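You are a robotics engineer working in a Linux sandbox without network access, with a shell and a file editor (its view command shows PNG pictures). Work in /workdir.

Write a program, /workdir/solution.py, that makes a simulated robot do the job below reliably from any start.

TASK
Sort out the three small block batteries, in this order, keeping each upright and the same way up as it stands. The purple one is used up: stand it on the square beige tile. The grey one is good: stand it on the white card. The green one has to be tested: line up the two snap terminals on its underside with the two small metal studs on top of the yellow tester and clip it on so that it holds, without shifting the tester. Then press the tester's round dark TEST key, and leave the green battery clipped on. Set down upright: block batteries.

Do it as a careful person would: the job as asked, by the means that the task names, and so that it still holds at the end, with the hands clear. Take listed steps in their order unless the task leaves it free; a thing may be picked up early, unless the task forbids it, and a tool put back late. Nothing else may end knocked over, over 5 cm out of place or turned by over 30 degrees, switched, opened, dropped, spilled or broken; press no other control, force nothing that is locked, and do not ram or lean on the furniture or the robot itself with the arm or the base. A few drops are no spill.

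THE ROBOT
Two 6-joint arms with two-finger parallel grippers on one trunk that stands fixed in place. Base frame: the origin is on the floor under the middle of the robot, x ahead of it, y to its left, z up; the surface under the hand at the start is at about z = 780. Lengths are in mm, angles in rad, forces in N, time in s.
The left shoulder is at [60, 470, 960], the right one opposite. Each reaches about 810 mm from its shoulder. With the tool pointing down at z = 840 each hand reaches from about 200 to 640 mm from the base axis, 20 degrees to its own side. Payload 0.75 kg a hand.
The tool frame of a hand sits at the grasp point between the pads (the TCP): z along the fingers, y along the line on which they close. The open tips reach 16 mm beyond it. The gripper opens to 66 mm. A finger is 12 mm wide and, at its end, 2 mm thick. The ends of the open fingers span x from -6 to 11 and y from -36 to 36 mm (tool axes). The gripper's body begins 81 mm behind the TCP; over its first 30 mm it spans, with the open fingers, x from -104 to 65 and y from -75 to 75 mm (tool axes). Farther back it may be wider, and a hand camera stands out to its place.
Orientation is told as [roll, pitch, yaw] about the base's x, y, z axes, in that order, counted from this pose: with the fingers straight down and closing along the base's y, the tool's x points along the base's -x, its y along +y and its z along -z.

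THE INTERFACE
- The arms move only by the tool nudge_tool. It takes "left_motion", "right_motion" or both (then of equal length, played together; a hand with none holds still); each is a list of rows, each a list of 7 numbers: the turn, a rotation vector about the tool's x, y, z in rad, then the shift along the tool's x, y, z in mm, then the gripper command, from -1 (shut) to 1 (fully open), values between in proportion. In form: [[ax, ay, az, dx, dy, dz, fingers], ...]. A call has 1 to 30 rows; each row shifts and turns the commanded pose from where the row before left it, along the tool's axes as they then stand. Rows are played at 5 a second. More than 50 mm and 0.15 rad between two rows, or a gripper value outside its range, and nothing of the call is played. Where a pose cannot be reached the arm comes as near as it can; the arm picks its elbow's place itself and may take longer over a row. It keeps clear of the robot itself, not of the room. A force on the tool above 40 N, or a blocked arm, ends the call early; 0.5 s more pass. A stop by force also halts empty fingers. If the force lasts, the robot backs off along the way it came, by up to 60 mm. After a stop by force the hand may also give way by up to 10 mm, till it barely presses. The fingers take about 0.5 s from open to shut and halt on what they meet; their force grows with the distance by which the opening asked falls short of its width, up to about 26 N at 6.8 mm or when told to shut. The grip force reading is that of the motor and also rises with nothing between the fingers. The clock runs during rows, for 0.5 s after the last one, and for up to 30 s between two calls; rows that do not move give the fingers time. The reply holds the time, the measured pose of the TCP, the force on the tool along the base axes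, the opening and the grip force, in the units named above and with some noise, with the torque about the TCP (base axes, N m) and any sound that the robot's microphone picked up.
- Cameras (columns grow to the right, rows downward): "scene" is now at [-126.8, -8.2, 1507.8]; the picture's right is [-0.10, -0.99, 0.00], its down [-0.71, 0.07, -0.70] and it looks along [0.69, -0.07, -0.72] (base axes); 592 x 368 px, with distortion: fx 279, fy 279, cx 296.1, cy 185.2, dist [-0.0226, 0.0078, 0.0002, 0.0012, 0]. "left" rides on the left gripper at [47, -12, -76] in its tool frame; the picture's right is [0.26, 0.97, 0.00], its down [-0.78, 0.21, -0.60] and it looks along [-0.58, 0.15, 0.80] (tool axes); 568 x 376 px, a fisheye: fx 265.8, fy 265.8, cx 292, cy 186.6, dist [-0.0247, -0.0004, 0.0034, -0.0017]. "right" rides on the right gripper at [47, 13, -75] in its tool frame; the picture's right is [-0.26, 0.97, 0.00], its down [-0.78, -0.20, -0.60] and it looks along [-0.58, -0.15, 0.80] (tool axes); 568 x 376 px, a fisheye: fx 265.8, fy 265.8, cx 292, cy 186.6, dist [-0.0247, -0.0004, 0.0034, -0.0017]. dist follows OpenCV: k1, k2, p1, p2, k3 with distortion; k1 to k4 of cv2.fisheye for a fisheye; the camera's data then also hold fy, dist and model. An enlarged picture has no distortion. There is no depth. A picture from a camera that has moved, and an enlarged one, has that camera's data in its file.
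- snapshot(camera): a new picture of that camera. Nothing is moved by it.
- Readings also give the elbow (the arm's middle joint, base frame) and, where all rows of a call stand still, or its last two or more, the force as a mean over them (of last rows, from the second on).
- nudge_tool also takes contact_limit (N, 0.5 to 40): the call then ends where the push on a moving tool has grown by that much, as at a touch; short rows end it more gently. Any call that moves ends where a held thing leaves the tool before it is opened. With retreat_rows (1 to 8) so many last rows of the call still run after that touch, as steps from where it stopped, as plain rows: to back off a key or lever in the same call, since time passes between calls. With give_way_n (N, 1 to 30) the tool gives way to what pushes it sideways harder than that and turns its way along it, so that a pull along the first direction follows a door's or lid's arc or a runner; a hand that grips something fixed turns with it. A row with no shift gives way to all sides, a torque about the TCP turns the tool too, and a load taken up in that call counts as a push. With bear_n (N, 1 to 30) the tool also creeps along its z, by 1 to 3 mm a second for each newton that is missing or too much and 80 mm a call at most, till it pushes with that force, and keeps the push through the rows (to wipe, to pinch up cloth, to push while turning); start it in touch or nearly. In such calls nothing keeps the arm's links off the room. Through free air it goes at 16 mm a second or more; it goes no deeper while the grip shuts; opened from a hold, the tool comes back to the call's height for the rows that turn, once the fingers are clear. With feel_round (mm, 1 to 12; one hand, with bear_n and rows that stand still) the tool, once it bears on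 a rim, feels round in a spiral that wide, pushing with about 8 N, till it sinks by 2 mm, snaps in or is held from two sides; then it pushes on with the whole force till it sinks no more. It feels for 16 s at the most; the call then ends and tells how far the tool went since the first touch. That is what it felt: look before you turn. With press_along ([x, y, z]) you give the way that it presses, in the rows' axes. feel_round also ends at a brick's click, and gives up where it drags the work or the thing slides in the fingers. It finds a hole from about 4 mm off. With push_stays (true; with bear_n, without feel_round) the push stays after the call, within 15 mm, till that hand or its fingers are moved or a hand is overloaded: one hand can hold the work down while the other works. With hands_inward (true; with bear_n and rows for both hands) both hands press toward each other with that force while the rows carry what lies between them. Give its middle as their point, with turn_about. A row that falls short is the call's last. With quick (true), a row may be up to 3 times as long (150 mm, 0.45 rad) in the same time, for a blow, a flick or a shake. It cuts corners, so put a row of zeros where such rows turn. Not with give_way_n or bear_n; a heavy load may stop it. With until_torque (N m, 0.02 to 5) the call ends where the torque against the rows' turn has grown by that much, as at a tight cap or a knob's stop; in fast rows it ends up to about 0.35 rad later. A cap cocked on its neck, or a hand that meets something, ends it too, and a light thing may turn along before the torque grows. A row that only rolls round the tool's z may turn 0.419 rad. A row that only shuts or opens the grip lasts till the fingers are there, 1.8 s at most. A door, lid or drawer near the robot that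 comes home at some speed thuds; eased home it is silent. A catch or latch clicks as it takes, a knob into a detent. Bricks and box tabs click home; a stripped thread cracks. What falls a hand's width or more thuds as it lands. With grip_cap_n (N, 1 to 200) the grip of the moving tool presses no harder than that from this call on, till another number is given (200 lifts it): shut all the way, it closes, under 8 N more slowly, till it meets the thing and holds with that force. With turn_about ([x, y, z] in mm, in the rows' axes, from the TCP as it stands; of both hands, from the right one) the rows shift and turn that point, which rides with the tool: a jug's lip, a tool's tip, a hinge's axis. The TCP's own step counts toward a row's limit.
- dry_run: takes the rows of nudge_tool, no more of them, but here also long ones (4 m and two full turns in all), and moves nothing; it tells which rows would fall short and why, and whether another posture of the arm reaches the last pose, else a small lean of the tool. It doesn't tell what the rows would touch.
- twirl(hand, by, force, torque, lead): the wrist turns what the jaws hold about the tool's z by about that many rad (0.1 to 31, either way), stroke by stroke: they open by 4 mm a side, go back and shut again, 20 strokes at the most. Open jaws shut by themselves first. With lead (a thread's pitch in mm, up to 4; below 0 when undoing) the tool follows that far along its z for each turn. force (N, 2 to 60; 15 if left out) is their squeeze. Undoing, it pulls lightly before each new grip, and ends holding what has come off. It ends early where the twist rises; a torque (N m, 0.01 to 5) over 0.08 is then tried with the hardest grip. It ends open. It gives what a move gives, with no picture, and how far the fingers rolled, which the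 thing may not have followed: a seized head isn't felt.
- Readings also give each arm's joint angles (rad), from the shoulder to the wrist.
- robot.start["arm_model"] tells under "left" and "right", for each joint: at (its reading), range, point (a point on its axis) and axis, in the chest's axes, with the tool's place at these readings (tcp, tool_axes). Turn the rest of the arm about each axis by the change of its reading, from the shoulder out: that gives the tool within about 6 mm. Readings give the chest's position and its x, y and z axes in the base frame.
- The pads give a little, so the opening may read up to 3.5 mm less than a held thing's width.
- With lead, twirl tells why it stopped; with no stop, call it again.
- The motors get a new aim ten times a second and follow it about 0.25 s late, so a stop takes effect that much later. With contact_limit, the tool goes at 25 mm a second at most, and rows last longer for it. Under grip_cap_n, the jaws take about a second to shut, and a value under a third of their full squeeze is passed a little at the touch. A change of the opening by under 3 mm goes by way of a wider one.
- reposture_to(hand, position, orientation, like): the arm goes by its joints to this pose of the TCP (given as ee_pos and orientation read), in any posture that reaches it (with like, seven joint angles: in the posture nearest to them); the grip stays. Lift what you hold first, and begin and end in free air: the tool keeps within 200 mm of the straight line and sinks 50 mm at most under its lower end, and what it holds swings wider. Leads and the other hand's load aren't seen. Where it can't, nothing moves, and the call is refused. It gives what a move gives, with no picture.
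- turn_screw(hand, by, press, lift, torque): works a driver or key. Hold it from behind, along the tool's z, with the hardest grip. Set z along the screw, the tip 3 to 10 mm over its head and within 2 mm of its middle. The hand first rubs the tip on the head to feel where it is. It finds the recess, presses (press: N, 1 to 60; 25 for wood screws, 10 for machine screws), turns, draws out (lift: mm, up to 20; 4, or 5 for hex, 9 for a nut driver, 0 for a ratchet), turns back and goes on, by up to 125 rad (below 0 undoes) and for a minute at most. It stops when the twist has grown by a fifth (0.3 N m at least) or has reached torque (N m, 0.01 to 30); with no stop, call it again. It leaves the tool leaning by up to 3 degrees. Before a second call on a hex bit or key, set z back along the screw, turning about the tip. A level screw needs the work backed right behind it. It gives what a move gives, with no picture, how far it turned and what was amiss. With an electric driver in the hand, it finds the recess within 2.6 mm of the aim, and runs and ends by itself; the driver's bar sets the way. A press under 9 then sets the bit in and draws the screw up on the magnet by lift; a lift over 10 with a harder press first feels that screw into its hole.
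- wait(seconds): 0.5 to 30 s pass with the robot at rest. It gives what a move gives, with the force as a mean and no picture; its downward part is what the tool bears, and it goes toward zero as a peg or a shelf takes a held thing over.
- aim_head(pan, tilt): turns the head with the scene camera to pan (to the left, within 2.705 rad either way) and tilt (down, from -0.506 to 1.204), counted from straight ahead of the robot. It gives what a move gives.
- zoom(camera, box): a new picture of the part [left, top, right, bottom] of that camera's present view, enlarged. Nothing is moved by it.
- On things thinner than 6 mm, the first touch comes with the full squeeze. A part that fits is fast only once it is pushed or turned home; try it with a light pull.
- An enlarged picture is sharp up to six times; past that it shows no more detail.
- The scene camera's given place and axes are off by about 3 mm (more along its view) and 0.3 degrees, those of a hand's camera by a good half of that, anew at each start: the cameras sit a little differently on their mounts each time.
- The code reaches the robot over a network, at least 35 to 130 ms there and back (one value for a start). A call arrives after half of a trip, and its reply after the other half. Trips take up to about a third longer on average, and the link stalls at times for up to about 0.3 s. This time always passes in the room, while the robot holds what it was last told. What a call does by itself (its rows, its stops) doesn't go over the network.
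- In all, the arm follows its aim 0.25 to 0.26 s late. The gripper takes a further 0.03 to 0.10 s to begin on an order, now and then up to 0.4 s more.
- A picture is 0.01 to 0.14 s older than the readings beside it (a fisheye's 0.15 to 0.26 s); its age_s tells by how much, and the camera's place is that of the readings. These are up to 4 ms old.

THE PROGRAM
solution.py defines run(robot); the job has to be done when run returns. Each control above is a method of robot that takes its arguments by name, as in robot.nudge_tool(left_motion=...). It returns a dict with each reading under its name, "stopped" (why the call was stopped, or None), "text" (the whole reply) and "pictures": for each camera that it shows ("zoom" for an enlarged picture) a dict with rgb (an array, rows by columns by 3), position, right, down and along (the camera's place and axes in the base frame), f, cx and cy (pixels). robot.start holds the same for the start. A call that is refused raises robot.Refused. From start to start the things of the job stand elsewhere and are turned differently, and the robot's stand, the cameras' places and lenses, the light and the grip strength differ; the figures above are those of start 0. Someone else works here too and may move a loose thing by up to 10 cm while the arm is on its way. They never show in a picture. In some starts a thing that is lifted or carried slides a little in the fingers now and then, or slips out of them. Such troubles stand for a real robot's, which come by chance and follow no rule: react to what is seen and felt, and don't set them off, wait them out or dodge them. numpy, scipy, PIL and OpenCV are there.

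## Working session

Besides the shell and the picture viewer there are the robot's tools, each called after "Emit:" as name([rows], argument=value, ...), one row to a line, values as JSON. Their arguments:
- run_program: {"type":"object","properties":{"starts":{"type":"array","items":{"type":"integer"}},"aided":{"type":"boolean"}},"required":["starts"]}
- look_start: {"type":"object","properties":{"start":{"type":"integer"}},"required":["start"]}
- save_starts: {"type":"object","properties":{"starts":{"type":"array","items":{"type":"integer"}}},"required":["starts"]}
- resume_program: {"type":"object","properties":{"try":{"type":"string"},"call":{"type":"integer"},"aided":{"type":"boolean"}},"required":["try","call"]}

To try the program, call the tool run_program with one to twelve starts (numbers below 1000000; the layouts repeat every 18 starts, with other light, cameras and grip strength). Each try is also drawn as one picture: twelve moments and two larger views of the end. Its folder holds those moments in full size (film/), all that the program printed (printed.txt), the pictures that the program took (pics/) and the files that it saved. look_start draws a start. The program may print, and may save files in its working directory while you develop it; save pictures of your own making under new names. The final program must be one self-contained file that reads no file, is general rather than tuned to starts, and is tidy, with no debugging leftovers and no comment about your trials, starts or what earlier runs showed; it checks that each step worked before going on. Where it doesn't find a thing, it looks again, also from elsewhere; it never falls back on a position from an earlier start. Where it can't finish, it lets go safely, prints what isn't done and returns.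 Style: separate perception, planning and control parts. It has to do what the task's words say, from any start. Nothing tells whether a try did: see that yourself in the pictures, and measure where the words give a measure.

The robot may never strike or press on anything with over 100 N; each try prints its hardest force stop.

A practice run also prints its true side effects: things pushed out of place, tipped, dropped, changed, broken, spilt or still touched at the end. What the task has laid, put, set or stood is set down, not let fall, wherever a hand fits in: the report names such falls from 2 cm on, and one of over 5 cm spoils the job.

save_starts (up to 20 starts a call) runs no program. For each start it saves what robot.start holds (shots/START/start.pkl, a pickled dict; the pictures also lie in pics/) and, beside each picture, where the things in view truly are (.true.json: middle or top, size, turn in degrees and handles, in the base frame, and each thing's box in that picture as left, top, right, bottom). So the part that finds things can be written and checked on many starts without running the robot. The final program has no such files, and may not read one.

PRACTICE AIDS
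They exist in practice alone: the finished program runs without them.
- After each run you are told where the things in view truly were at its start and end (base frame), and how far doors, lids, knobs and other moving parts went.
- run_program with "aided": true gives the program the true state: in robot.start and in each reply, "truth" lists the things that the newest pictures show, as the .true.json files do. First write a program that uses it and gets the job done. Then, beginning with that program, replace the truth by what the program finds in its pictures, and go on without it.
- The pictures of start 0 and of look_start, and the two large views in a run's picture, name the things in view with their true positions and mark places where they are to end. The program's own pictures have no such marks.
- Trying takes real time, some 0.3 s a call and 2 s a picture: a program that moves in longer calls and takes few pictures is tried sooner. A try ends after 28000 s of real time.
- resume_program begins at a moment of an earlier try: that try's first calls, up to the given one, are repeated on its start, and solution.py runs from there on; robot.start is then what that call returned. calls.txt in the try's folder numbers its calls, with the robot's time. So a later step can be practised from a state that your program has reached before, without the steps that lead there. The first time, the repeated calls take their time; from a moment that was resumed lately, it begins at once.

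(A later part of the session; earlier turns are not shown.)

View /workdir/pics/m.png

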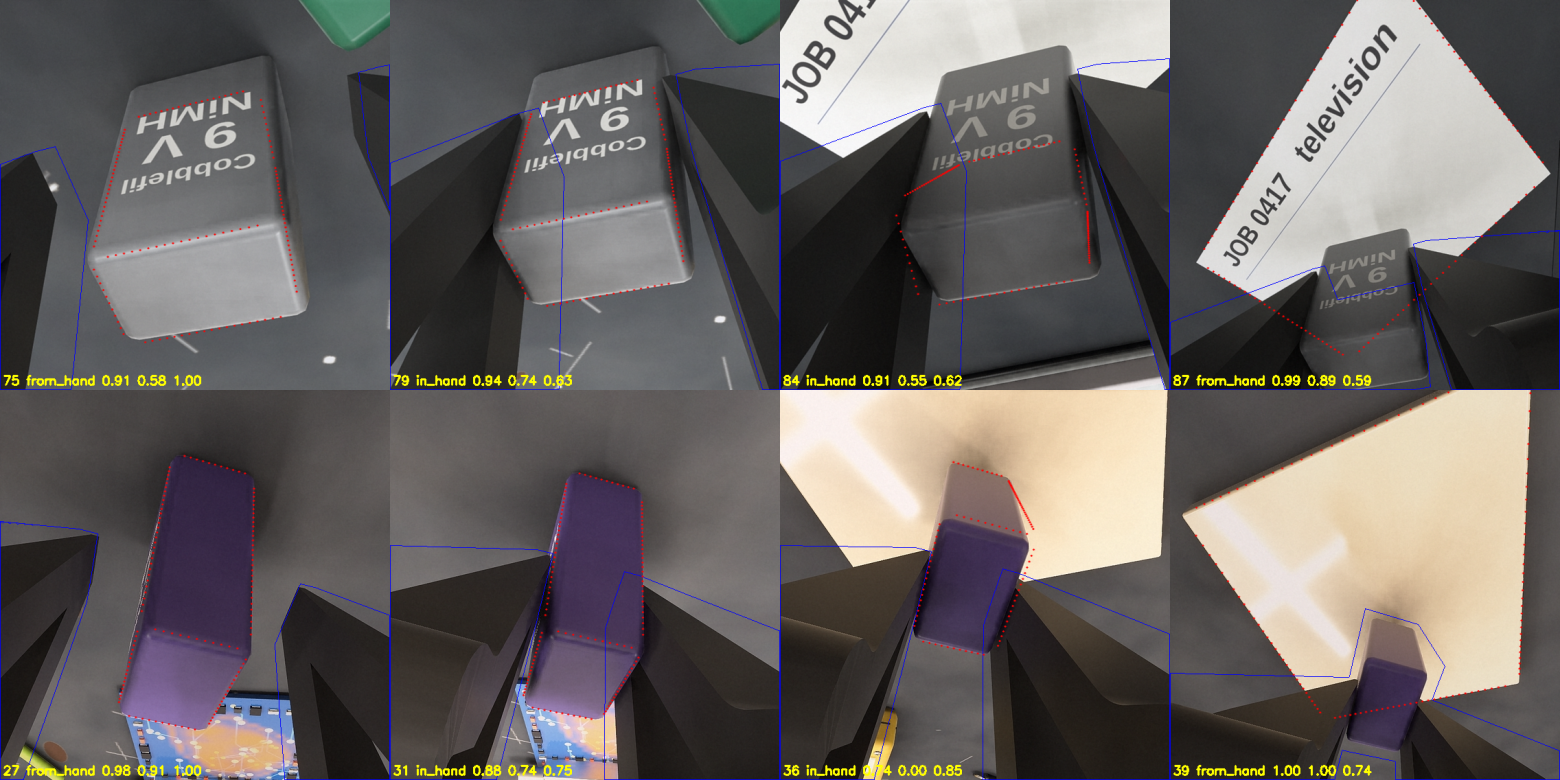

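```bash
cd /workdir && ls && wc -l src/*.py && cat build.sh && cat src/a_geom.py src/b_picture.py src/c_shapes.py src/d_fit.py
```

```text
__pycache__
an1.py
an2.py
an3.py
an4.py
an5.py
an6.py
base.py
build.sh
cal.py
fing.py
j1.py
kin.py
lib.py
mont.py
ov.py
pics
reach.py
rel.py
res.py
runs
shots
show.py
showm.py
solution.py
src
start0
t1.py
tr.py
util.py
   89 src/a_geom.py
   86 src/b_picture.py
  122 src/c_shapes.py
  164 src/d_fit.py
   56 src/dev_collect.py
   77 src/dev_exp1.py
   11 src/dev_exp2.py
   36 src/dev_log.py
   31 src/e_hand.py
   83 src/f_find.py
  105 src/g_eyes.py
   68 src/k_kin.py
  117 src/l_plan.py
  175 src/p_arm.py
  197 src/t_job.py
 1417 total
#!/bin/bash
cd /workdir; cat src/[a-z]_*.py $(for x in "$@"; do echo src/dev_$x.py; done) > solution.py; python3 -m py_compile solution.py
"""Sorts three block batteries: purple onto the tile, grey onto the card, green onto the tester, then TEST.

Parts: geometry, perception (pictures to poses), planning (poses to grasps and ways),
control (the arms), and the job that strings them together.
Lengths are in mm and angles in rad; a pose is a 4 x 4 matrix.
"""
from dataclasses import dataclass, field, replace

import cv2
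import numpy as np
from scipy.spatial.transform import Rotation

# ======================================================================================
# Geometry
# ======================================================================================

UP = np.array([0.0, 0.0, 1.0])
TOOL_DOWN = np.diag([-1.0, 1.0, -1.0])


def make_pose(rotation=None, position=(0.0, 0.0, 0.0)):
    pose = np.eye(4)
    if rotation is not None:
        pose[:3, :3] = rotation
    pose[:3, 3] = position
    return pose


def turn(vector):
    return Rotation.from_rotvec(vector).as_matrix()


def turn_between(start, end):
    """The rotation vector, in base axes, from one pose's axes to another's."""
    return Rotation.from_matrix(end[:3, :3] @ start[:3, :3].T).as_rotvec()


def difference(start, end):
    return np.r_[end[:3, 3] - start[:3, 3], turn_between(start, end)]


def displaced(pose, step):
    """The pose shifted by step[:3] and turned about its own origin by step[3:], in base axes."""
    return make_pose(turn(step[3:]) @ pose[:3, :3], pose[:3, 3] + step[:3])


def shifted(pose, shift):
    return make_pose(pose[:3, :3], pose[:3, 3] + shift)


def transform(pose, points):
    return np.asarray(points, float) @ pose[:3, :3].T + pose[:3, 3]


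def inverse(pose):
    return make_pose(pose[:3, :3].T, -pose[:3, :3].T @ pose[:3, 3])


def level_pose(position, yaw):
    return make_pose(turn(UP * yaw), position)


def yaw_of(pose):
    return float(np.arctan2(pose[1, 0], pose[0, 0]))


def tilt_of(pose):
    return float(np.arccos(np.clip(pose[2, 2], -1.0, 1.0)))


def wrap(angle, period=2 * np.pi):
    return (angle + period / 2) % period - period / 2


def tool_pose(position, orientation):
    return make_pose(Rotation.from_euler("xyz", orientation).as_matrix() @ TOOL_DOWN, position)


def tool_angles(pose):
    return Rotation.from_matrix(pose[:3, :3] @ TOOL_DOWN).as_euler("xyz")


def flat_distance(a, b):
    return float(np.hypot(a[0] - b[0], a[1] - b[1]))


def unit(vectors):
    return vectors / np.maximum(np.linalg.norm(vectors, axis=-1, keepdims=True), 1e-9)


# ======================================================================================
# Perception: cameras
# ======================================================================================


class Picture:
    """A picture with its camera's model and the camera's pose as the robot tells it."""

    def __init__(self, data):
        self.rgb = np.asarray(data["rgb"], np.float32)
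        self.height, self.width = self.rgb.shape[:2]
        axes = np.array([data["right"], data["down"], data["along"]], float).T
        self.camera = make_pose(Rotation.from_matrix(axes).as_matrix(), data["position"])
        self.focal = np.array([data["f"], data.get("fy", data["f"])], float)
        self.centre = np.array([data["cx"], data["cy"]], float)
        self.model = data.get("model")
        self.dist = data.get("dist")
        self.hidden = np.zeros((self.height, self.width), np.uint8)

    @property
    def eye(self):
        return self.camera[:3, 3]

    def _distort(self, plane):
        squared = (plane ** 2).sum(-1, keepdims=True)
        if self.model == "fisheye":
            radius = np.sqrt(squared) + 1e-9
            angle = np.arctan(radius)
            bent = angle * (1 + sum(k * angle ** (2 * i + 2) for i, k in enumerate(self.dist)))
            return plane * bent / radius
        if self.model == "radial":
            k1, k2, p1, p2, k3 = self.dist
            a, b = plane[..., :1], plane[..., 1:]
            skew = np.concatenate([2 * p1 * a * b + p2 * (squared + 2 * a * a),
                                   2 * p2 * a * b + p1 * (squared + 2 * b * b)], -1)
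            return plane * (1 + k1 * squared + k2 * squared ** 2 + k3 * squared ** 3) + skew
        return plane

    def project(self, points):
        local = (np.asarray(points, float) - self.eye) @ self.camera[:3, :3]
        return self._distort(local[..., :2] / np.maximum(local[..., 2:], 1.0)) * self.focal + self.centre

    def ray(self, pixels):
        wanted = (np.asarray(pixels, float) - self.centre) / self.focal
        plane = wanted.copy()
        for _ in range(25 if self.model else 0):
            plane += wanted - self._distort(plane)
        return unit(np.concatenate([plane, np.ones_like(plane[..., :1])], -1)) @ self.camera[:3, :3].T

    def at_height(self, pixels, height):
        rays = self.ray(pixels)
        return self.eye + rays * (height - self.eye[2]) / rays[..., 2:]

    def pixels_per_mm(self, point):
        sideways = self.camera[:3, 0]
        return float(np.linalg.norm(self.project(point + sideways) - self.project(point)))

    def shows(self, pixels, margin=2):
        inside = ((pixels[..., 0] >= margin) & (pixels[..., 0] <= self.width - 1 - margin)
                  & (pixels[..., 1] >= margin) & (pixels[..., 1] <= self.height - 1 - margin))
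        columns = np.clip(pixels[..., 0], 0, self.width - 1).astype(int)
        rows = np.clip(pixels[..., 1], 0, self.height - 1).astype(int)
        return inside & (self.hidden[rows, columns] == 0)

    def silhouette(self, points):
        """The mask of the convex hull of these points."""
        mask = np.zeros((self.height, self.width), np.uint8)
        pixels = np.clip(self.project(points), -20000, 20000)
        cv2.fillConvexPoly(mask, cv2.convexHull(np.round(pixels).astype(np.int32)), 1)
        return mask

    def hide(self, points):
        self.hidden |= self.silhouette(points)

    def box_round(self, points, margin=0.0):
        pixels = self.project(points)
        low = np.maximum(pixels.min(0) - margin, 0)
        high = np.minimum(pixels.max(0) + margin, [self.width, self.height])
        return [float(v) for v in (*low, *high)]


def sample(image, pixels):
    pixels = pixels.astype(np.float32)
    return cv2.remap(image, pixels[..., 0], pixels[..., 1], cv2.INTER_LINEAR, borderMode=cv2.BORDER_REPLICATE)


# ======================================================================================
# Perception: what the things look like
# ======================================================================================

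TABLE = 780.0
BATTERY_SIZE = np.array([17.0, 26.0, 45.7])
TESTER_SIZE = np.array([90.0, 110.0, 26.0])
TESTER_TOP = TESTER_SIZE[2] / 2
SOCKET = np.array([-25.0, -30.0, TESTER_TOP])
STUD_PITCH = 12.8
KEY = np.array([22.0, 22.0, TESTER_TOP + 2.0])
CUBE = np.array([[i, j, k] for i in (-1, 1) for j in (-1, 1) for k in (-1, 1)], float)

BRIGHTNESS = (1 / 3, 1 / 3, 1 / 3)
GREENNESS = (-1.0, 1.0, 0.0)
PURPLENESS = (0.0, -1.0, 1.0)
YELLOWNESS = (1.0, 0.0, -1.0)


@dataclass
class Edge:
    """Points on an edge, in the thing's own axes, and the step that the picture shows across it."""
    points: np.ndarray
    tangents: np.ndarray
    outward: np.ndarray
    tint: tuple
    sign: int               # 1: more of the tint inside; -1: more outside; 0: either
    doubt: float            # how far the picture's edge may lie from the modelled one, in mm

    def thinned(self, every):
        keep = slice(every // 2, None, every)
        return replace(self, points=self.points[keep], tangents=self.tangents[keep], outward=self.outward[keep])


def straight_edge(start, end, outward, tint, sign, doubt):
    count = int(np.clip(np.linalg.norm(end - start) / 1.2, 8, 30))
    points = start + np.linspace(0.06, 0.94, count)[:, None] * (end - start)
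    return Edge(points, np.tile(unit(end - start), (count, 1)), np.tile(outward, (count, 1)), tint, sign, doubt)


def round_edge(centre, radius, tint, sign, doubt):
    angles = np.arange(20) * np.pi / 10
    outward = np.stack([np.cos(angles), np.sin(angles), 0 * angles], 1)
    return Edge(centre + radius * outward, np.cross(UP, outward), outward, tint, sign, doubt)


def rectangle_edges(centre, size, tint, sign, doubt):
    corners = centre + np.array([[-1, -1, 0], [1, -1, 0], [1, 1, 0], [-1, 1, 0]]) * [size[0] / 2, size[1] / 2, 0]
    return [straight_edge(a, b, np.cross(unit(b - a), UP), tint, sign, doubt)
            for a, b in zip(corners, np.roll(corners, -1, 0))]


@dataclass(eq=False)
class Block:
    """A box with rounded edges; its origin is its middle."""
    name: str
    size: np.ndarray
    rounding: float
    tint: tuple
    sign: int
    doubt: float
    period: float = np.pi
    markings: list = field(default_factory=list)
    shows_top: bool = False
    gloss: float = 0.0      # a face seen more flatly than this (rad) only mirrors its surroundings

    def corners(self, pose, margin=0.0):
        return transform(pose, CUBE * (self.size / 2 + margin))

    def standing(self, position, yaw, floor=TABLE):
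        return level_pose([position[0], position[1], floor + self.size[2] / 2], yaw)

    def edges(self, pose, eye):
        """The outline as seen from the eye, the rim of the upper face and the markings."""
        eye, up = transform(inverse(pose), eye), pose[2, :3]
        core, axes, found = self.size / 2 - self.rounding, np.eye(3), []
        for along in np.flatnonzero(core > 4.0):
            i, j = (along + 1) % 3, (along + 2) % 3
            for first, second in ((a * axes[i], b * axes[j]) for a in (-1, 1) for b in (-1, 1)):
                middle = first * core[i] + second * core[j]
                ends = middle - axes[along] * core[along], middle + axes[along] * core[along]
                a, b = (eye - middle) @ first, (eye - middle) @ second
                spread = np.arccos(self.rounding / np.hypot(a, b)) - self.gloss
                for angle in wrap(np.arctan2(b, a) + np.array([-spread, spread])):
                    if 0 <= angle <= np.pi / 2:
                        normal = np.cos(angle) * first + np.sin(angle) * second
                        found.append(straight_edge(*(end + self.rounding * normal for end in ends), normal,
                                                   self.tint, self.sign, self.doubt))
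                if self.shows_top and min(a, b) > 0.15 * np.hypot(a, b) and max(first @ up, second @ up) > 0.8:
                    outward = unit(second - first) * np.sign((first - second) @ up)
                    found.append(straight_edge(*(end + self.rounding * unit(first + second) for end in ends),
                                               outward, BRIGHTNESS, 1, 0.5))
        return found + self.markings


class Plate(Block):
    """A flat thing, of which only the upper face stands out."""

    def edges(self, pose, eye):
        return rectangle_edges(UP * self.size[2] / 2, self.size[:2], self.tint, self.sign, self.doubt)


def tester_markings():
    """The display's rim, the studs, the screws and the key."""
    marks = rectangle_edges(np.array([-18.0, 22.0, TESTER_TOP]), (24.0, 50.0), YELLOWNESS, -1, 0.08)
    for side in (-1, 1):
        marks.append(round_edge(SOCKET + [0, side * STUD_PITCH / 2, 0], 3.2, YELLOWNESS, -1, 0.04))
        marks.append(round_edge(np.array([side * 38.0, 47.3, TESTER_TOP]), 1.9, YELLOWNESS, -1, 0.2))
    marks.append(round_edge(KEY - 1.5 * UP, 9.0, YELLOWNESS, -1, 0.3))
    return marks


PURPLE = Block("purple battery", BATTERY_SIZE, 1.5, PURPLENESS, 1, 0.1, shows_top=True, gloss=0.15)
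GREY = Block("grey battery", BATTERY_SIZE, 1.5, BRIGHTNESS, 0, 0.15, shows_top=True)
GREEN = Block("green battery", BATTERY_SIZE, 1.5, GREENNESS, 1, 0.1, shows_top=True, gloss=0.15)
TILE = Plate("tile", np.array([100.0, 100.0, 8.0]), 0.0, BRIGHTNESS, 1, 0.3, period=np.pi / 2)
CARD = Plate("card", np.array([105.0, 74.0, 0.6]), 0.0, BRIGHTNESS, 1, 0.3)
TESTER = Block("tester", TESTER_SIZE, 5.9, YELLOWNESS, 1, 0.3, period=2 * np.pi, markings=tester_markings())
BATTERIES = (PURPLE, GREY, GREEN)
THINGS = (TILE, CARD, TESTER, *BATTERIES)


# ======================================================================================
# Perception: fitting a shape's edges to a picture
# ======================================================================================

FAINTEST_STEP = 6.0


@dataclass
class Fit:
    pose: np.ndarray
    support: float          # the share of the edges in view that the picture bears out
    weakest: float          # the same share for the least borne out edge
    in_view: float          # the share of the edges that is in view
    covariance: np.ndarray


class Trace:
    """A shape's edges at a pose, laid into a picture."""

    def __init__(self, picture, shape, pose, every=1):
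        edges = [edge.thinned(every) for edge in shape.edges(pose, picture.eye)]
        self.edge = np.concatenate([np.full(len(e.points), k) for k, e in enumerate(edges)])
        self.local = np.vstack([e.points for e in edges])
        self.tints = np.array([e.tint for e in edges], np.float32)[self.edge]
        self.signs = np.array([e.sign for e in edges])[self.edge]
        self.doubts = np.array([e.doubt * np.sqrt(len(e.points)) for e in edges])[self.edge]
        self.pixels = picture.project(transform(pose, self.local))
        ahead, aside = (picture.project(transform(pose, self.local + 0.1 * np.vstack(ways))) - self.pixels
                        for ways in ([e.tangents for e in edges], [e.outward for e in edges]))
        self.tangents = unit(ahead)
        self.normals = self.tangents[:, ::-1] * [1, -1]
        self.normals *= np.where((self.normals * aside).sum(1) < 0, -1, 1)[:, None]
        self.scales = np.linalg.norm(picture.project(transform(pose, self.local) + picture.camera[:3, 0])
                                     - self.pixels, axis=1)

    def signed(self, falls):
        """How well falls of the tint, going outward, match each point's sign."""
        signs = self.signs.reshape((-1,) + (1,) * (falls.ndim - 1))
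        return np.where(signs == 0, np.abs(falls), falls * signs)


def nearest_steps(picture, trace, reach):
    """For each point, how far outward the picture's edge lies (px), and how high its step is."""
    span = int(np.clip(np.ceil(reach * np.median(trace.scales)), 2, 45))
    places = np.arange(-span - 5, span + 6)
    lines = trace.pixels[:, None] + places[:, None] * trace.normals[:, None]
    colours = sum(sample(picture.rgb, lines + k * trace.tangents[:, None]) for k in (-1.5, 0, 1.5)) / 3
    profiles = np.einsum("nsc,nc->ns", colours, trace.tints)
    kernel = np.arange(-4, 5) * np.exp(-0.5 * (np.arange(-4, 5) / 1.3) ** 2)
    falls = -cv2.filter2D(profiles, -1, (kernel / kernel[5:].sum())[None])[:, 4:-4]
    steps, places = trace.signed(falls), places[4:-4]
    inner = steps[:, 1:-1]
    peaks = (inner >= steps[:, :-2]) & (inner >= steps[:, 2:]) & picture.shows(lines[:, 5:-5])
    merit = np.where(peaks, np.sqrt(np.maximum(inner, 0)) * np.exp(-0.7 * (places[1:-1] / span) ** 2), 0)
    best, rows = merit.argmax(1) + 1, np.arange(len(steps))
    before, top, after = (steps[rows, best + k] for k in (-1, 0, 1))
    fine = np.clip(0.5 * (before - after) / np.minimum(before - 2 * top + after, -1e-6), -0.5, 0.5)
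    return places[best] + fine, np.where(merit.max(1) > 0, top, 0.0)


def fit_shape(picture, shape, pose, freedom, reaches, expected=None):
    """Moves the pose till the shape's edges lie on the picture's.

    The columns of freedom are the ways it may move (shift and turn in base axes), each as long as
    the pose is uncertain that way round the expected one. reaches: how far each round looks, in mm.
    """
    expected = pose if expected is None else expected
    amounts = np.linalg.lstsq(freedom, difference(expected, pose), rcond=None)[0]
    normal = np.eye(len(amounts))
    for reach in reaches:
        trace = Trace(picture, shape, displaced(expected, freedom @ amounts))
        offsets, steps = nearest_steps(picture, trace, reach)
        targets = trace.pixels + offsets[:, None] * trace.normals
        usable = picture.shows(trace.pixels) & (steps > FAINTEST_STEP)

        def misses(values):
            pixels = picture.project(transform(displaced(expected, freedom @ values), trace.local))
            return ((pixels - targets) * trace.normals).sum(1)

        for tolerance in (0.6, 0.35, 0.2):
            miss = misses(amounts)
            slopes = np.stack([(misses(amounts + 1e-4 * way) - miss) / 1e-4 for way in np.eye(len(amounts))], 1)
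            weights = usable * np.tanh(steps / 20) / ((trace.doubts * trace.scales) ** 2 + 0.5)
            weights = weights / (1 + (miss / np.maximum(tolerance * reach * trace.scales, 0.7)) ** 2) ** 2
            normal = slopes.T @ (slopes * weights[:, None]) + np.eye(len(amounts))
            amounts = amounts - np.linalg.solve(normal, slopes.T @ (weights * miss) + amounts)
    pose = displaced(expected, freedom @ amounts)
    return Fit(pose, *edge_support(picture, shape, pose), freedom @ np.linalg.inv(normal) @ freedom.T)


def edge_support(picture, shape, pose):
    trace = Trace(picture, shape, pose)
    tolerance = 0.3 + 0.012 * shape.size.max()
    offsets, steps = nearest_steps(picture, trace, 1.4 * tolerance)
    seen = picture.shows(trace.pixels)
    good = seen & (steps > FAINTEST_STEP) & (np.abs(offsets) < np.maximum(tolerance * trace.scales, 1.3))
    seen_count, good_count = np.bincount(trace.edge, seen), np.bincount(trace.edge, good)
    shares = good_count[seen_count >= 4] / seen_count[seen_count >= 4]
    return (float(good.sum() / max(seen.sum(), 1)), float(shares.min()) if len(shares) else 0.0, float(seen.mean()))


class EdgeMap:
    """A picture's smoothed slopes, for trying a shape at many places at once."""

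    def __init__(self, picture, scale, blur):
        self.picture = picture
        self.shrink = min(1.0, 1.6 / (scale * blur))
        small = cv2.resize(picture.rgb, None, fx=self.shrink, fy=self.shrink, interpolation=cv2.INTER_AREA)
        sigma = max(blur * scale * self.shrink, 0.8)
        smooth = cv2.GaussianBlur(small, (0, 0), sigma)
        self.slopes = [slope * np.float32(2.5 * sigma) for slope in np.gradient(smooth, axis=(1, 0))]
        self.step = sigma / self.shrink

    def best_shift(self, shape, pose, reach):
        """The best score of the shape within reach (px) of its place, and that shift."""
        trace = Trace(self.picture, shape, pose, every=3)
        line = np.arange(-np.ceil(reach / self.step), np.ceil(reach / self.step) + 1) * self.step
        shifts = np.stack(np.meshgrid(line, line), -1).reshape(-1, 2)
        pixels = (trace.pixels[:, None] + shifts).astype(np.float32)
        across, down = (np.einsum("nsc,nc->ns", sample(slope, (pixels + 0.5) * self.shrink - 0.5), trace.tints)
                        for slope in self.slopes)
        falls = -(across * trace.normals[:, :1] + down * trace.normals[:, 1:])
        askew = np.abs(across * trace.tangents[:, :1] + down * trace.tangents[:, 1:])
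        merit = np.maximum(trace.signed(falls) - askew, 0)
        scores = np.where(self.picture.shows(pixels), merit / (merit + 20), 0.1).mean(0)
        return float(scores.max()), shifts[scores.argmax()]


def free_on_table(shift=20.0, yaw=0.5):
    return np.eye(6)[:, [0, 1, 5]] * [shift, shift, yaw]


def free_in_space(shift, angle):
    return np.diag([shift] * 3 + [angle] * 3)


def search_on_table(picture, edge_map, shape, poses, reach):
    """Fits the best of these poses, each let slide by reach (mm) at its own height."""
    reach_px = reach * picture.pixels_per_mm(poses[0][:3, 3])
    (_, shift), pose = max(((edge_map.best_shift(shape, pose, reach_px), pose) for pose in poses),
                           key=lambda tried: tried[0][0])
    place = picture.at_height(picture.project(pose[:3, 3]) + shift, pose[2, 3])
    far = 0.05 * shape.size.max()
    return fit_shape(picture, shape, make_pose(pose[:3, :3], place), free_on_table(), (far, 0.6 * far, 1.2, 0.8))


def search_in_space(picture, shape, expected, reach, freedom):
    """Fits a shape that is about as expected, when the camera's own place is in doubt by reach (mm)."""
    centre = expected[:3, 3]
    scale, distance = picture.pixels_per_mm(centre), np.linalg.norm(centre - picture.eye)
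    blur = 0.025 * shape.size.max()
    edge_map = EdgeMap(picture, scale, blur)
    sight = unit(centre - picture.eye)
    tried = [(edge_map.best_shift(shape, pose, reach * scale), pose)
             for pose in (displaced(expected, np.r_[sight * depth * distance, sight * spin])
                          for depth in (-0.07, 0, 0.07) for spin in (-0.08, 0, 0.08))]
    fits = []
    for (_, shift), pose in sorted(tried, key=lambda t: -t[0][0])[:3]:
        place = picture.eye + picture.ray(picture.project(pose[:3, 3]) + shift) * np.linalg.norm(pose[:3, 3] - picture.eye)
        fits.append(fit_shape(picture, shape, make_pose(pose[:3, :3], place), freedom,
                              (2.5 * blur, 2 * blur, 1.3 * blur, 1.0, 0.6, 0.5), expected))
    return max(fits, key=lambda fit: fit.support)
```

```bash
cd /workdir && cat src/e_hand.py src/f_find.py src/g_eyes.py src/k_kin.py
```

```text
# ======================================================================================
# The gripper's shape
# ======================================================================================

FULL_GAP = 66.0
TIP = 16.0
# Sections of a finger: z, half its width, and how far its two faces lie outside the pad's plane.
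FINGER_SECTIONS = np.array([(-62.0, 24.0, 5.0, 23.0), (-45.0, 27.0, 4.0, 23.0), (-30.0, 21.0, 2.5, 20.0),
                            (TIP, 6.0, 0.0, 2.0)])


def finger_points(gap, side, margin=0.0, spacing=6.0):
    """Points, in tool axes, on one finger."""
    depths = np.arange(TIP, FINGER_SECTIONS[0, 0], -spacing)
    halves, inner, outer = (np.interp(depths, FINGER_SECTIONS[:, 0], column) for column in FINGER_SECTIONS.T[1:])
    return np.vstack([np.stack([x * (halves + margin), side * (gap / 2 + y), depths + margin], 1)
                      for x in (-1, 0, 1) for y in (inner, outer + margin)])


def hand_points(gap):
    """Points, in tool axes, on the fingers, the camera and the front of the gripper's body."""
    body = [[x, y, -81.0] for x in np.linspace(-104, 65, 14) for y in np.linspace(-75, 75, 13)]
    camera = [[x, y, z] for x, z in ((35.0, -72.0), (50.0, -68.0), (68.0, -68.0)) for y in np.linspace(-36, 36, 7)]
    return np.vstack([finger_points(gap, -1), finger_points(gap, 1), body, camera])


def hide_fingers(picture, tool, gap):
    for side in (-1, 1):
        picture.hide(transform(tool, finger_points(gap, side, margin=1.5)))


# ======================================================================================
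# Perception: finding things on the table
# ======================================================================================


def balanced(picture):
    """The picture's colours, with the mat, which fills most of it, made a middle grey."""
    pixels = picture.rgb[::3, ::3].reshape(-1, 3)
    drab = np.ptp(pixels, axis=1) < 0.3 * pixels.max(1) + 5
    return picture.rgb * (90.0 / np.maximum(np.median(pixels[drab] if drab.any() else pixels, axis=0), 1.0))


def colour_mask(shape, colours):
    """Where balanced colours could be this thing's."""
    red, green, blue = np.moveaxis(colours, -1, 0)
    brightness, spread = colours.mean(-1), np.ptp(colours, axis=-1)
    if shape is PURPLE:
        return (blue - green > 0.12 * brightness + 5) & (red > green)
    if shape is GREEN:
        return (green - red > 0.12 * brightness + 5) & (green > blue)
    if shape is TESTER:
        return (red - blue > 0.35 * brightness) & (green - blue > 0.25 * brightness)
    if shape is GREY:
        return (brightness > 110) & (spread < 0.22 * brightness)
    return (brightness > 140) & (spread < 0.35 * brightness)


def likely_pixels(picture, colours, shape, scale):
    """Middles of patches that have the thing's colour and about its size."""
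    mask = colour_mask(shape, colours)
    if shape is GREY:
        brightness = np.clip(colours.mean(-1), 0, 255).astype(np.uint8)
        around = cv2.medianBlur(brightness, min(int(22 * scale) * 2 + 1, 151))
        mask = (cv2.absdiff(brightness, around) > 28) & (np.ptp(colours, axis=-1) < 0.25 * brightness + 4)
    width = shape.size[:2].min() * scale
    density = cv2.GaussianBlur(mask.astype(np.float32), (0, 0), 0.28 * width)
    peaks = (density > 0.4) & (density == cv2.dilate(density, np.ones((int(0.4 * width) * 2 + 1,) * 2, np.uint8)))
    rows, columns = np.nonzero(peaks)
    order = np.argsort(-density[rows, columns])[:14]
    return np.stack([columns, rows], 1)[order].astype(float)


def colour_share(picture, colours, shape, pose):
    """The share of the thing's upper face that shows its colour."""
    axis = int(np.abs(pose[2, :3]).argmax())
    grid = np.stack(np.meshgrid(*[np.linspace(-0.38, 0.38, 7)] * 2), -1)
    face = np.insert(grid, axis, 0.5 * np.sign(pose[2, axis]), axis=-1) * shape.size
    pixels = picture.project(transform(pose, face))
    seen = picture.shows(pixels)
    return float(colour_mask(shape, sample(colours, pixels))[seen].mean()) if seen.any() else 0.0


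def on_bench(position):
    return 150 < position[0] < 680 and -620 < position[1] < 480


def candidates(picture, shape, resting):
    """Fits of the thing in a wide picture, with their merit; resting(place, yaw) lists the poses to try."""
    colours = balanced(picture)
    middle = picture.at_height([picture.width / 2, picture.height / 2], TABLE)
    scale = picture.pixels_per_mm(middle)
    edge_map = EdgeMap(picture, scale, max(0.025 * shape.size.max(), 1.3))
    yaws = np.arange(0, shape.period - 0.01, np.radians(15 if shape in BATTERIES else 7.5))
    found = []
    for pixel in likely_pixels(picture, colours, shape, scale):
        place = picture.at_height(pixel, TABLE + 0.65 * shape.size[2])
        if on_bench(place):
            for poses in zip(*(resting(place, yaw) for yaw in yaws)):
                fit = search_on_table(picture, edge_map, shape, poses, 20.0)
                if fit.in_view > 0.7 and colour_share(picture, colours, shape, fit.pose) > 0.5:
                    found.append((fit.support + 0.3 * fit.weakest + 0.2 * fit.in_view, fit))
    return found


def confirm(picture, shape, pose, reach):
    """The thing's pose in a close picture, if it is there, within reach (mm) of this pose."""
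    edge_map = EdgeMap(picture, picture.pixels_per_mm(pose[:3, 3]), 0.02 * shape.size.max())
    spins = np.arange(-0.5 * shape.period, 0.5 * shape.period - 0.01, np.radians(7.5))
    fit = search_on_table(picture, edge_map, shape, [displaced(pose, np.r_[0, 0, 0, UP * spin]) for spin in spins], reach)
    trusted = fit.support > 0.72 and fit.in_view > 0.5 and colour_share(picture, balanced(picture), shape, fit.pose) > 0.5
    return fit if trusted else None


# ======================================================================================
# Perception: looking through the robot's cameras
# ======================================================================================


def covers(shape, pose, point, margin=0.0):
    """Whether the point lies over the thing's upper face, by at least the margin."""
    return bool((np.abs(transform(inverse(pose), point)[:2]) < shape.size[:2] / 2 - margin).all())


def on_its_base(pose, eye, world):
    """A battery's pose, found as if on the table, brought along the line of sight onto what it stands on."""
    for base in (TESTER, TILE, CARD):
        if base in world:
            sight = eye - pose[:3, 3]
            raised = shifted(pose, sight * base.size[2] / sight[2])
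            if covers(base, world[base], raised[:3, 3]):
                return raised
    return pose


class Eyes:
    """Takes pictures and turns them into poses. The scene camera's frame counts as the true one."""

    HEAD = {"pan": -0.12, "tilt": 0.92}
    SURVEY_ROWS = (230.0, -70.0, -370.0)

    def __init__(self, robot):
        self.robot = robot
        self.scene = None

    def _snapshot(self, camera):
        return Picture(self.robot.snapshot(camera=camera)["pictures"][camera])

    def _zoom(self, camera, whole, points):
        return Picture(self.robot.zoom(camera=camera, box=whole.box_round(points))["pictures"]["zoom"])

    def face_table(self, pan=0.0, tilt=0.0):
        self.robot.aim_head(pan=self.HEAD["pan"] + pan, tilt=self.HEAD["tilt"] + tilt)
        self.scene = self._snapshot("scene")

    def close_up(self, shape, pose, reach=15.0):
        """The thing's pose by the scene camera, if it is within reach (mm) of this one."""
        room = [shape.size.max() / 2 + reach + 8] * 2 + [shape.size[2] / 2]
        picture = self._zoom("scene", self.scene, pose[:3, 3] + CUBE * room)
        fit = confirm(picture, shape, pose, reach)
        LOG("close_up", picture=picture, shape=shape, fit=fit, expected=pose)
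        return fit and fit.pose

    def survey(self, known):
        """The poses of the things in view; each is first looked for where it is known to have been."""
        world, pictures = {}, []
        for shape in THINGS:
            pose = self.close_up(shape, known[shape], 6.0) if shape in known else None
            if pose is None:
                pictures = pictures or [self._zoom("scene", self.scene, [415.0, y, TABLE + 23] + CUBE * [185, 170, 23])
                                        for y in self.SURVEY_ROWS]
                pose = self._search(shape, pictures, world)
            if pose is not None:
                world[shape] = pose
        return world

    def _search(self, shape, pictures, world):
        tried = [entry for picture in pictures
                 for entry in candidates(picture, shape, lambda place, yaw: [shape.standing(place, yaw)])]
        for _, fit in sorted(tried, key=lambda entry: -entry[0])[:3]:
            pose = self.close_up(shape, on_its_base(fit.pose, self.scene.eye, world) if shape in BATTERIES else fit.pose)
            if pose is not None:
                return pose
        return None

    def _hand_picture(self, arm, points):
        """An enlarged picture from the hand's camera round these points, which are in the frame of the readings."""
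        picture = self._zoom(arm.side, self._snapshot(arm.side), points)
        hide_fingers(picture, arm.reading, arm.gap)
        return picture

    def from_hand(self, arm, shape, pose, reach, doubt, in_front=None):
        """The thing's pose in the tool's frame, if the hand's camera sees it about where it should be.

        in_front: the pose in the tool's frame of a battery that may hide some of it.
        """
        expected = arm.reading @ inverse(arm.pose) @ pose
        picture = self._hand_picture(arm, shape.corners(expected, 0.7 * reach if shape in BATTERIES else 0.0))
        if in_front is not None:
            picture.hide(GREEN.corners(arm.reading @ in_front, 1.5))
        fit = search_in_space(picture, shape, expected, reach, free_in_space(doubt, doubt / 140))
        LOG("from_hand", picture=picture, shape=shape, fit=fit, expected=expected, reading=arm.reading)
        return inverse(arm.reading) @ fit.pose if fit.support > 0.65 and fit.in_view > 0.15 else None

    def in_hand(self, arm, shape, held):
        """The pose of a held battery in the tool's frame; it may have slid or swung between the fingers."""
        picture = self._hand_picture(arm, shape.corners(arm.reading @ held, 8.0))
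        freedom = np.kron(np.eye(2), arm.reading[:3, :3]) @ np.diag([3.0, 1.5, 3.0, 0.02, 0.07, 0.02])
        fits = []
        for swing in (0.0, -0.15, 0.15, -0.3, 0.3, -0.5, 0.5):
            expected = arm.reading @ make_pose(turn([0.0, swing, 0.0])) @ held
            fits.append(search_in_space(picture, shape, expected, 10.0, freedom))
            if fits[-1].support > 0.85 and fits[-1].weakest > 0.3:
                break
        fit = max(fits, key=lambda fit: fit.support + 0.2 * fit.weakest)
        LOG("in_hand", picture=picture, shape=shape, fit=fit, expected=arm.reading @ held, reading=arm.reading)
        return inverse(arm.reading) @ fit.pose if fit.support > 0.55 else None


# ======================================================================================
# Planning: the arm's kinematics
# ======================================================================================

MOVING_JOINTS = [0, 1, 3, 4, 5, 6]


class Kinematics:
    def __init__(self, model, chest):
        self.zero = np.array(model["at"])[MOVING_JOINTS]
        self.limits = np.array(model["range"])[MOVING_JOINTS]
        self.points = transform(chest, np.array(model["point"])[MOVING_JOINTS])
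        self.axes = unit(np.array(model["axis"])[MOVING_JOINTS]) @ chest[:3, :3].T
        self.tool = chest @ make_pose(Rotation.from_matrix(np.array(model["tool_axes"]).T).as_matrix(), model["tcp"])
        self.shoulder, elbow, wrist = self.points[[1, 2, 4]]
        self.stretch = np.linalg.norm(elbow - self.shoulder) + np.linalg.norm(wrist - elbow)
        self.wrist_in_tool = transform(inverse(self.tool), wrist)

    def forward(self, joints):
        """The tool's pose and the Jacobian (shift, then turn, in base axes)."""
        chain, axes, points = np.eye(4), [], []
        for axis, point, change in zip(self.axes, self.points, joints - self.zero):
            axes.append(chain[:3, :3] @ axis)
            points.append(transform(chain, point))
            rotation = turn(axis * change)
            chain = chain @ make_pose(rotation, point - rotation @ point)
        pose = chain @ self.tool
        return pose, np.vstack([np.cross(axes, pose[:3, 3] - np.array(points)).T, np.array(axes).T])

    def solve(self, pose, joints):
        """The joint angles near these that give the pose."""
        joints = np.array(joints, float)
        for _ in range(30):
            reached, jacobian = self.forward(joints)
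            step = np.linalg.lstsq(jacobian, difference(reached, pose), rcond=None)[0]
            joints += step * min(1.0, 0.3 / max(np.abs(step).max(), 1e-9))
            if np.abs(step).max() < 1e-6:
                break
        return joints

    def spare_reach(self, pose):
        return float(self.stretch - np.linalg.norm(transform(pose, self.wrist_in_tool) - self.shoulder))

    def bearing(self, position):
        return float(np.arctan2(position[1] - self.shoulder[1], position[0] - self.shoulder[0]))

    def angles(self, pose):
        """Roll, pitch and yaw, the yaw counted so that the wrist does not pass its stop."""
        angles = tool_angles(pose)
        bearing = self.bearing(pose[:3, 3])
        angles[2] = bearing + wrap(angles[2] - bearing)
        return angles

    def within_reach(self, pose, spare=6.0):
        lack = spare - self.spare_reach(pose)
        if lack <= 0:
            return pose
        return shifted(pose, lack * unit(self.shoulder - transform(pose, self.wrist_in_tool)))

    def line(self, start, end, step, turn_step=0.12):
        """Poses along the straight way, the first one step from the start."""
        first, last = self.angles(start), self.angles(end)
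        shift = end[:3, 3] - start[:3, 3]
        count = int(max(1, np.ceil(np.linalg.norm(shift) / step), np.ceil(np.linalg.norm(last - first) / turn_step)))
        return [self.within_reach(tool_pose(start[:3, 3] + shift * k / count, first + (last - first) * k / count))
                for k in range(1, count + 1)]
```

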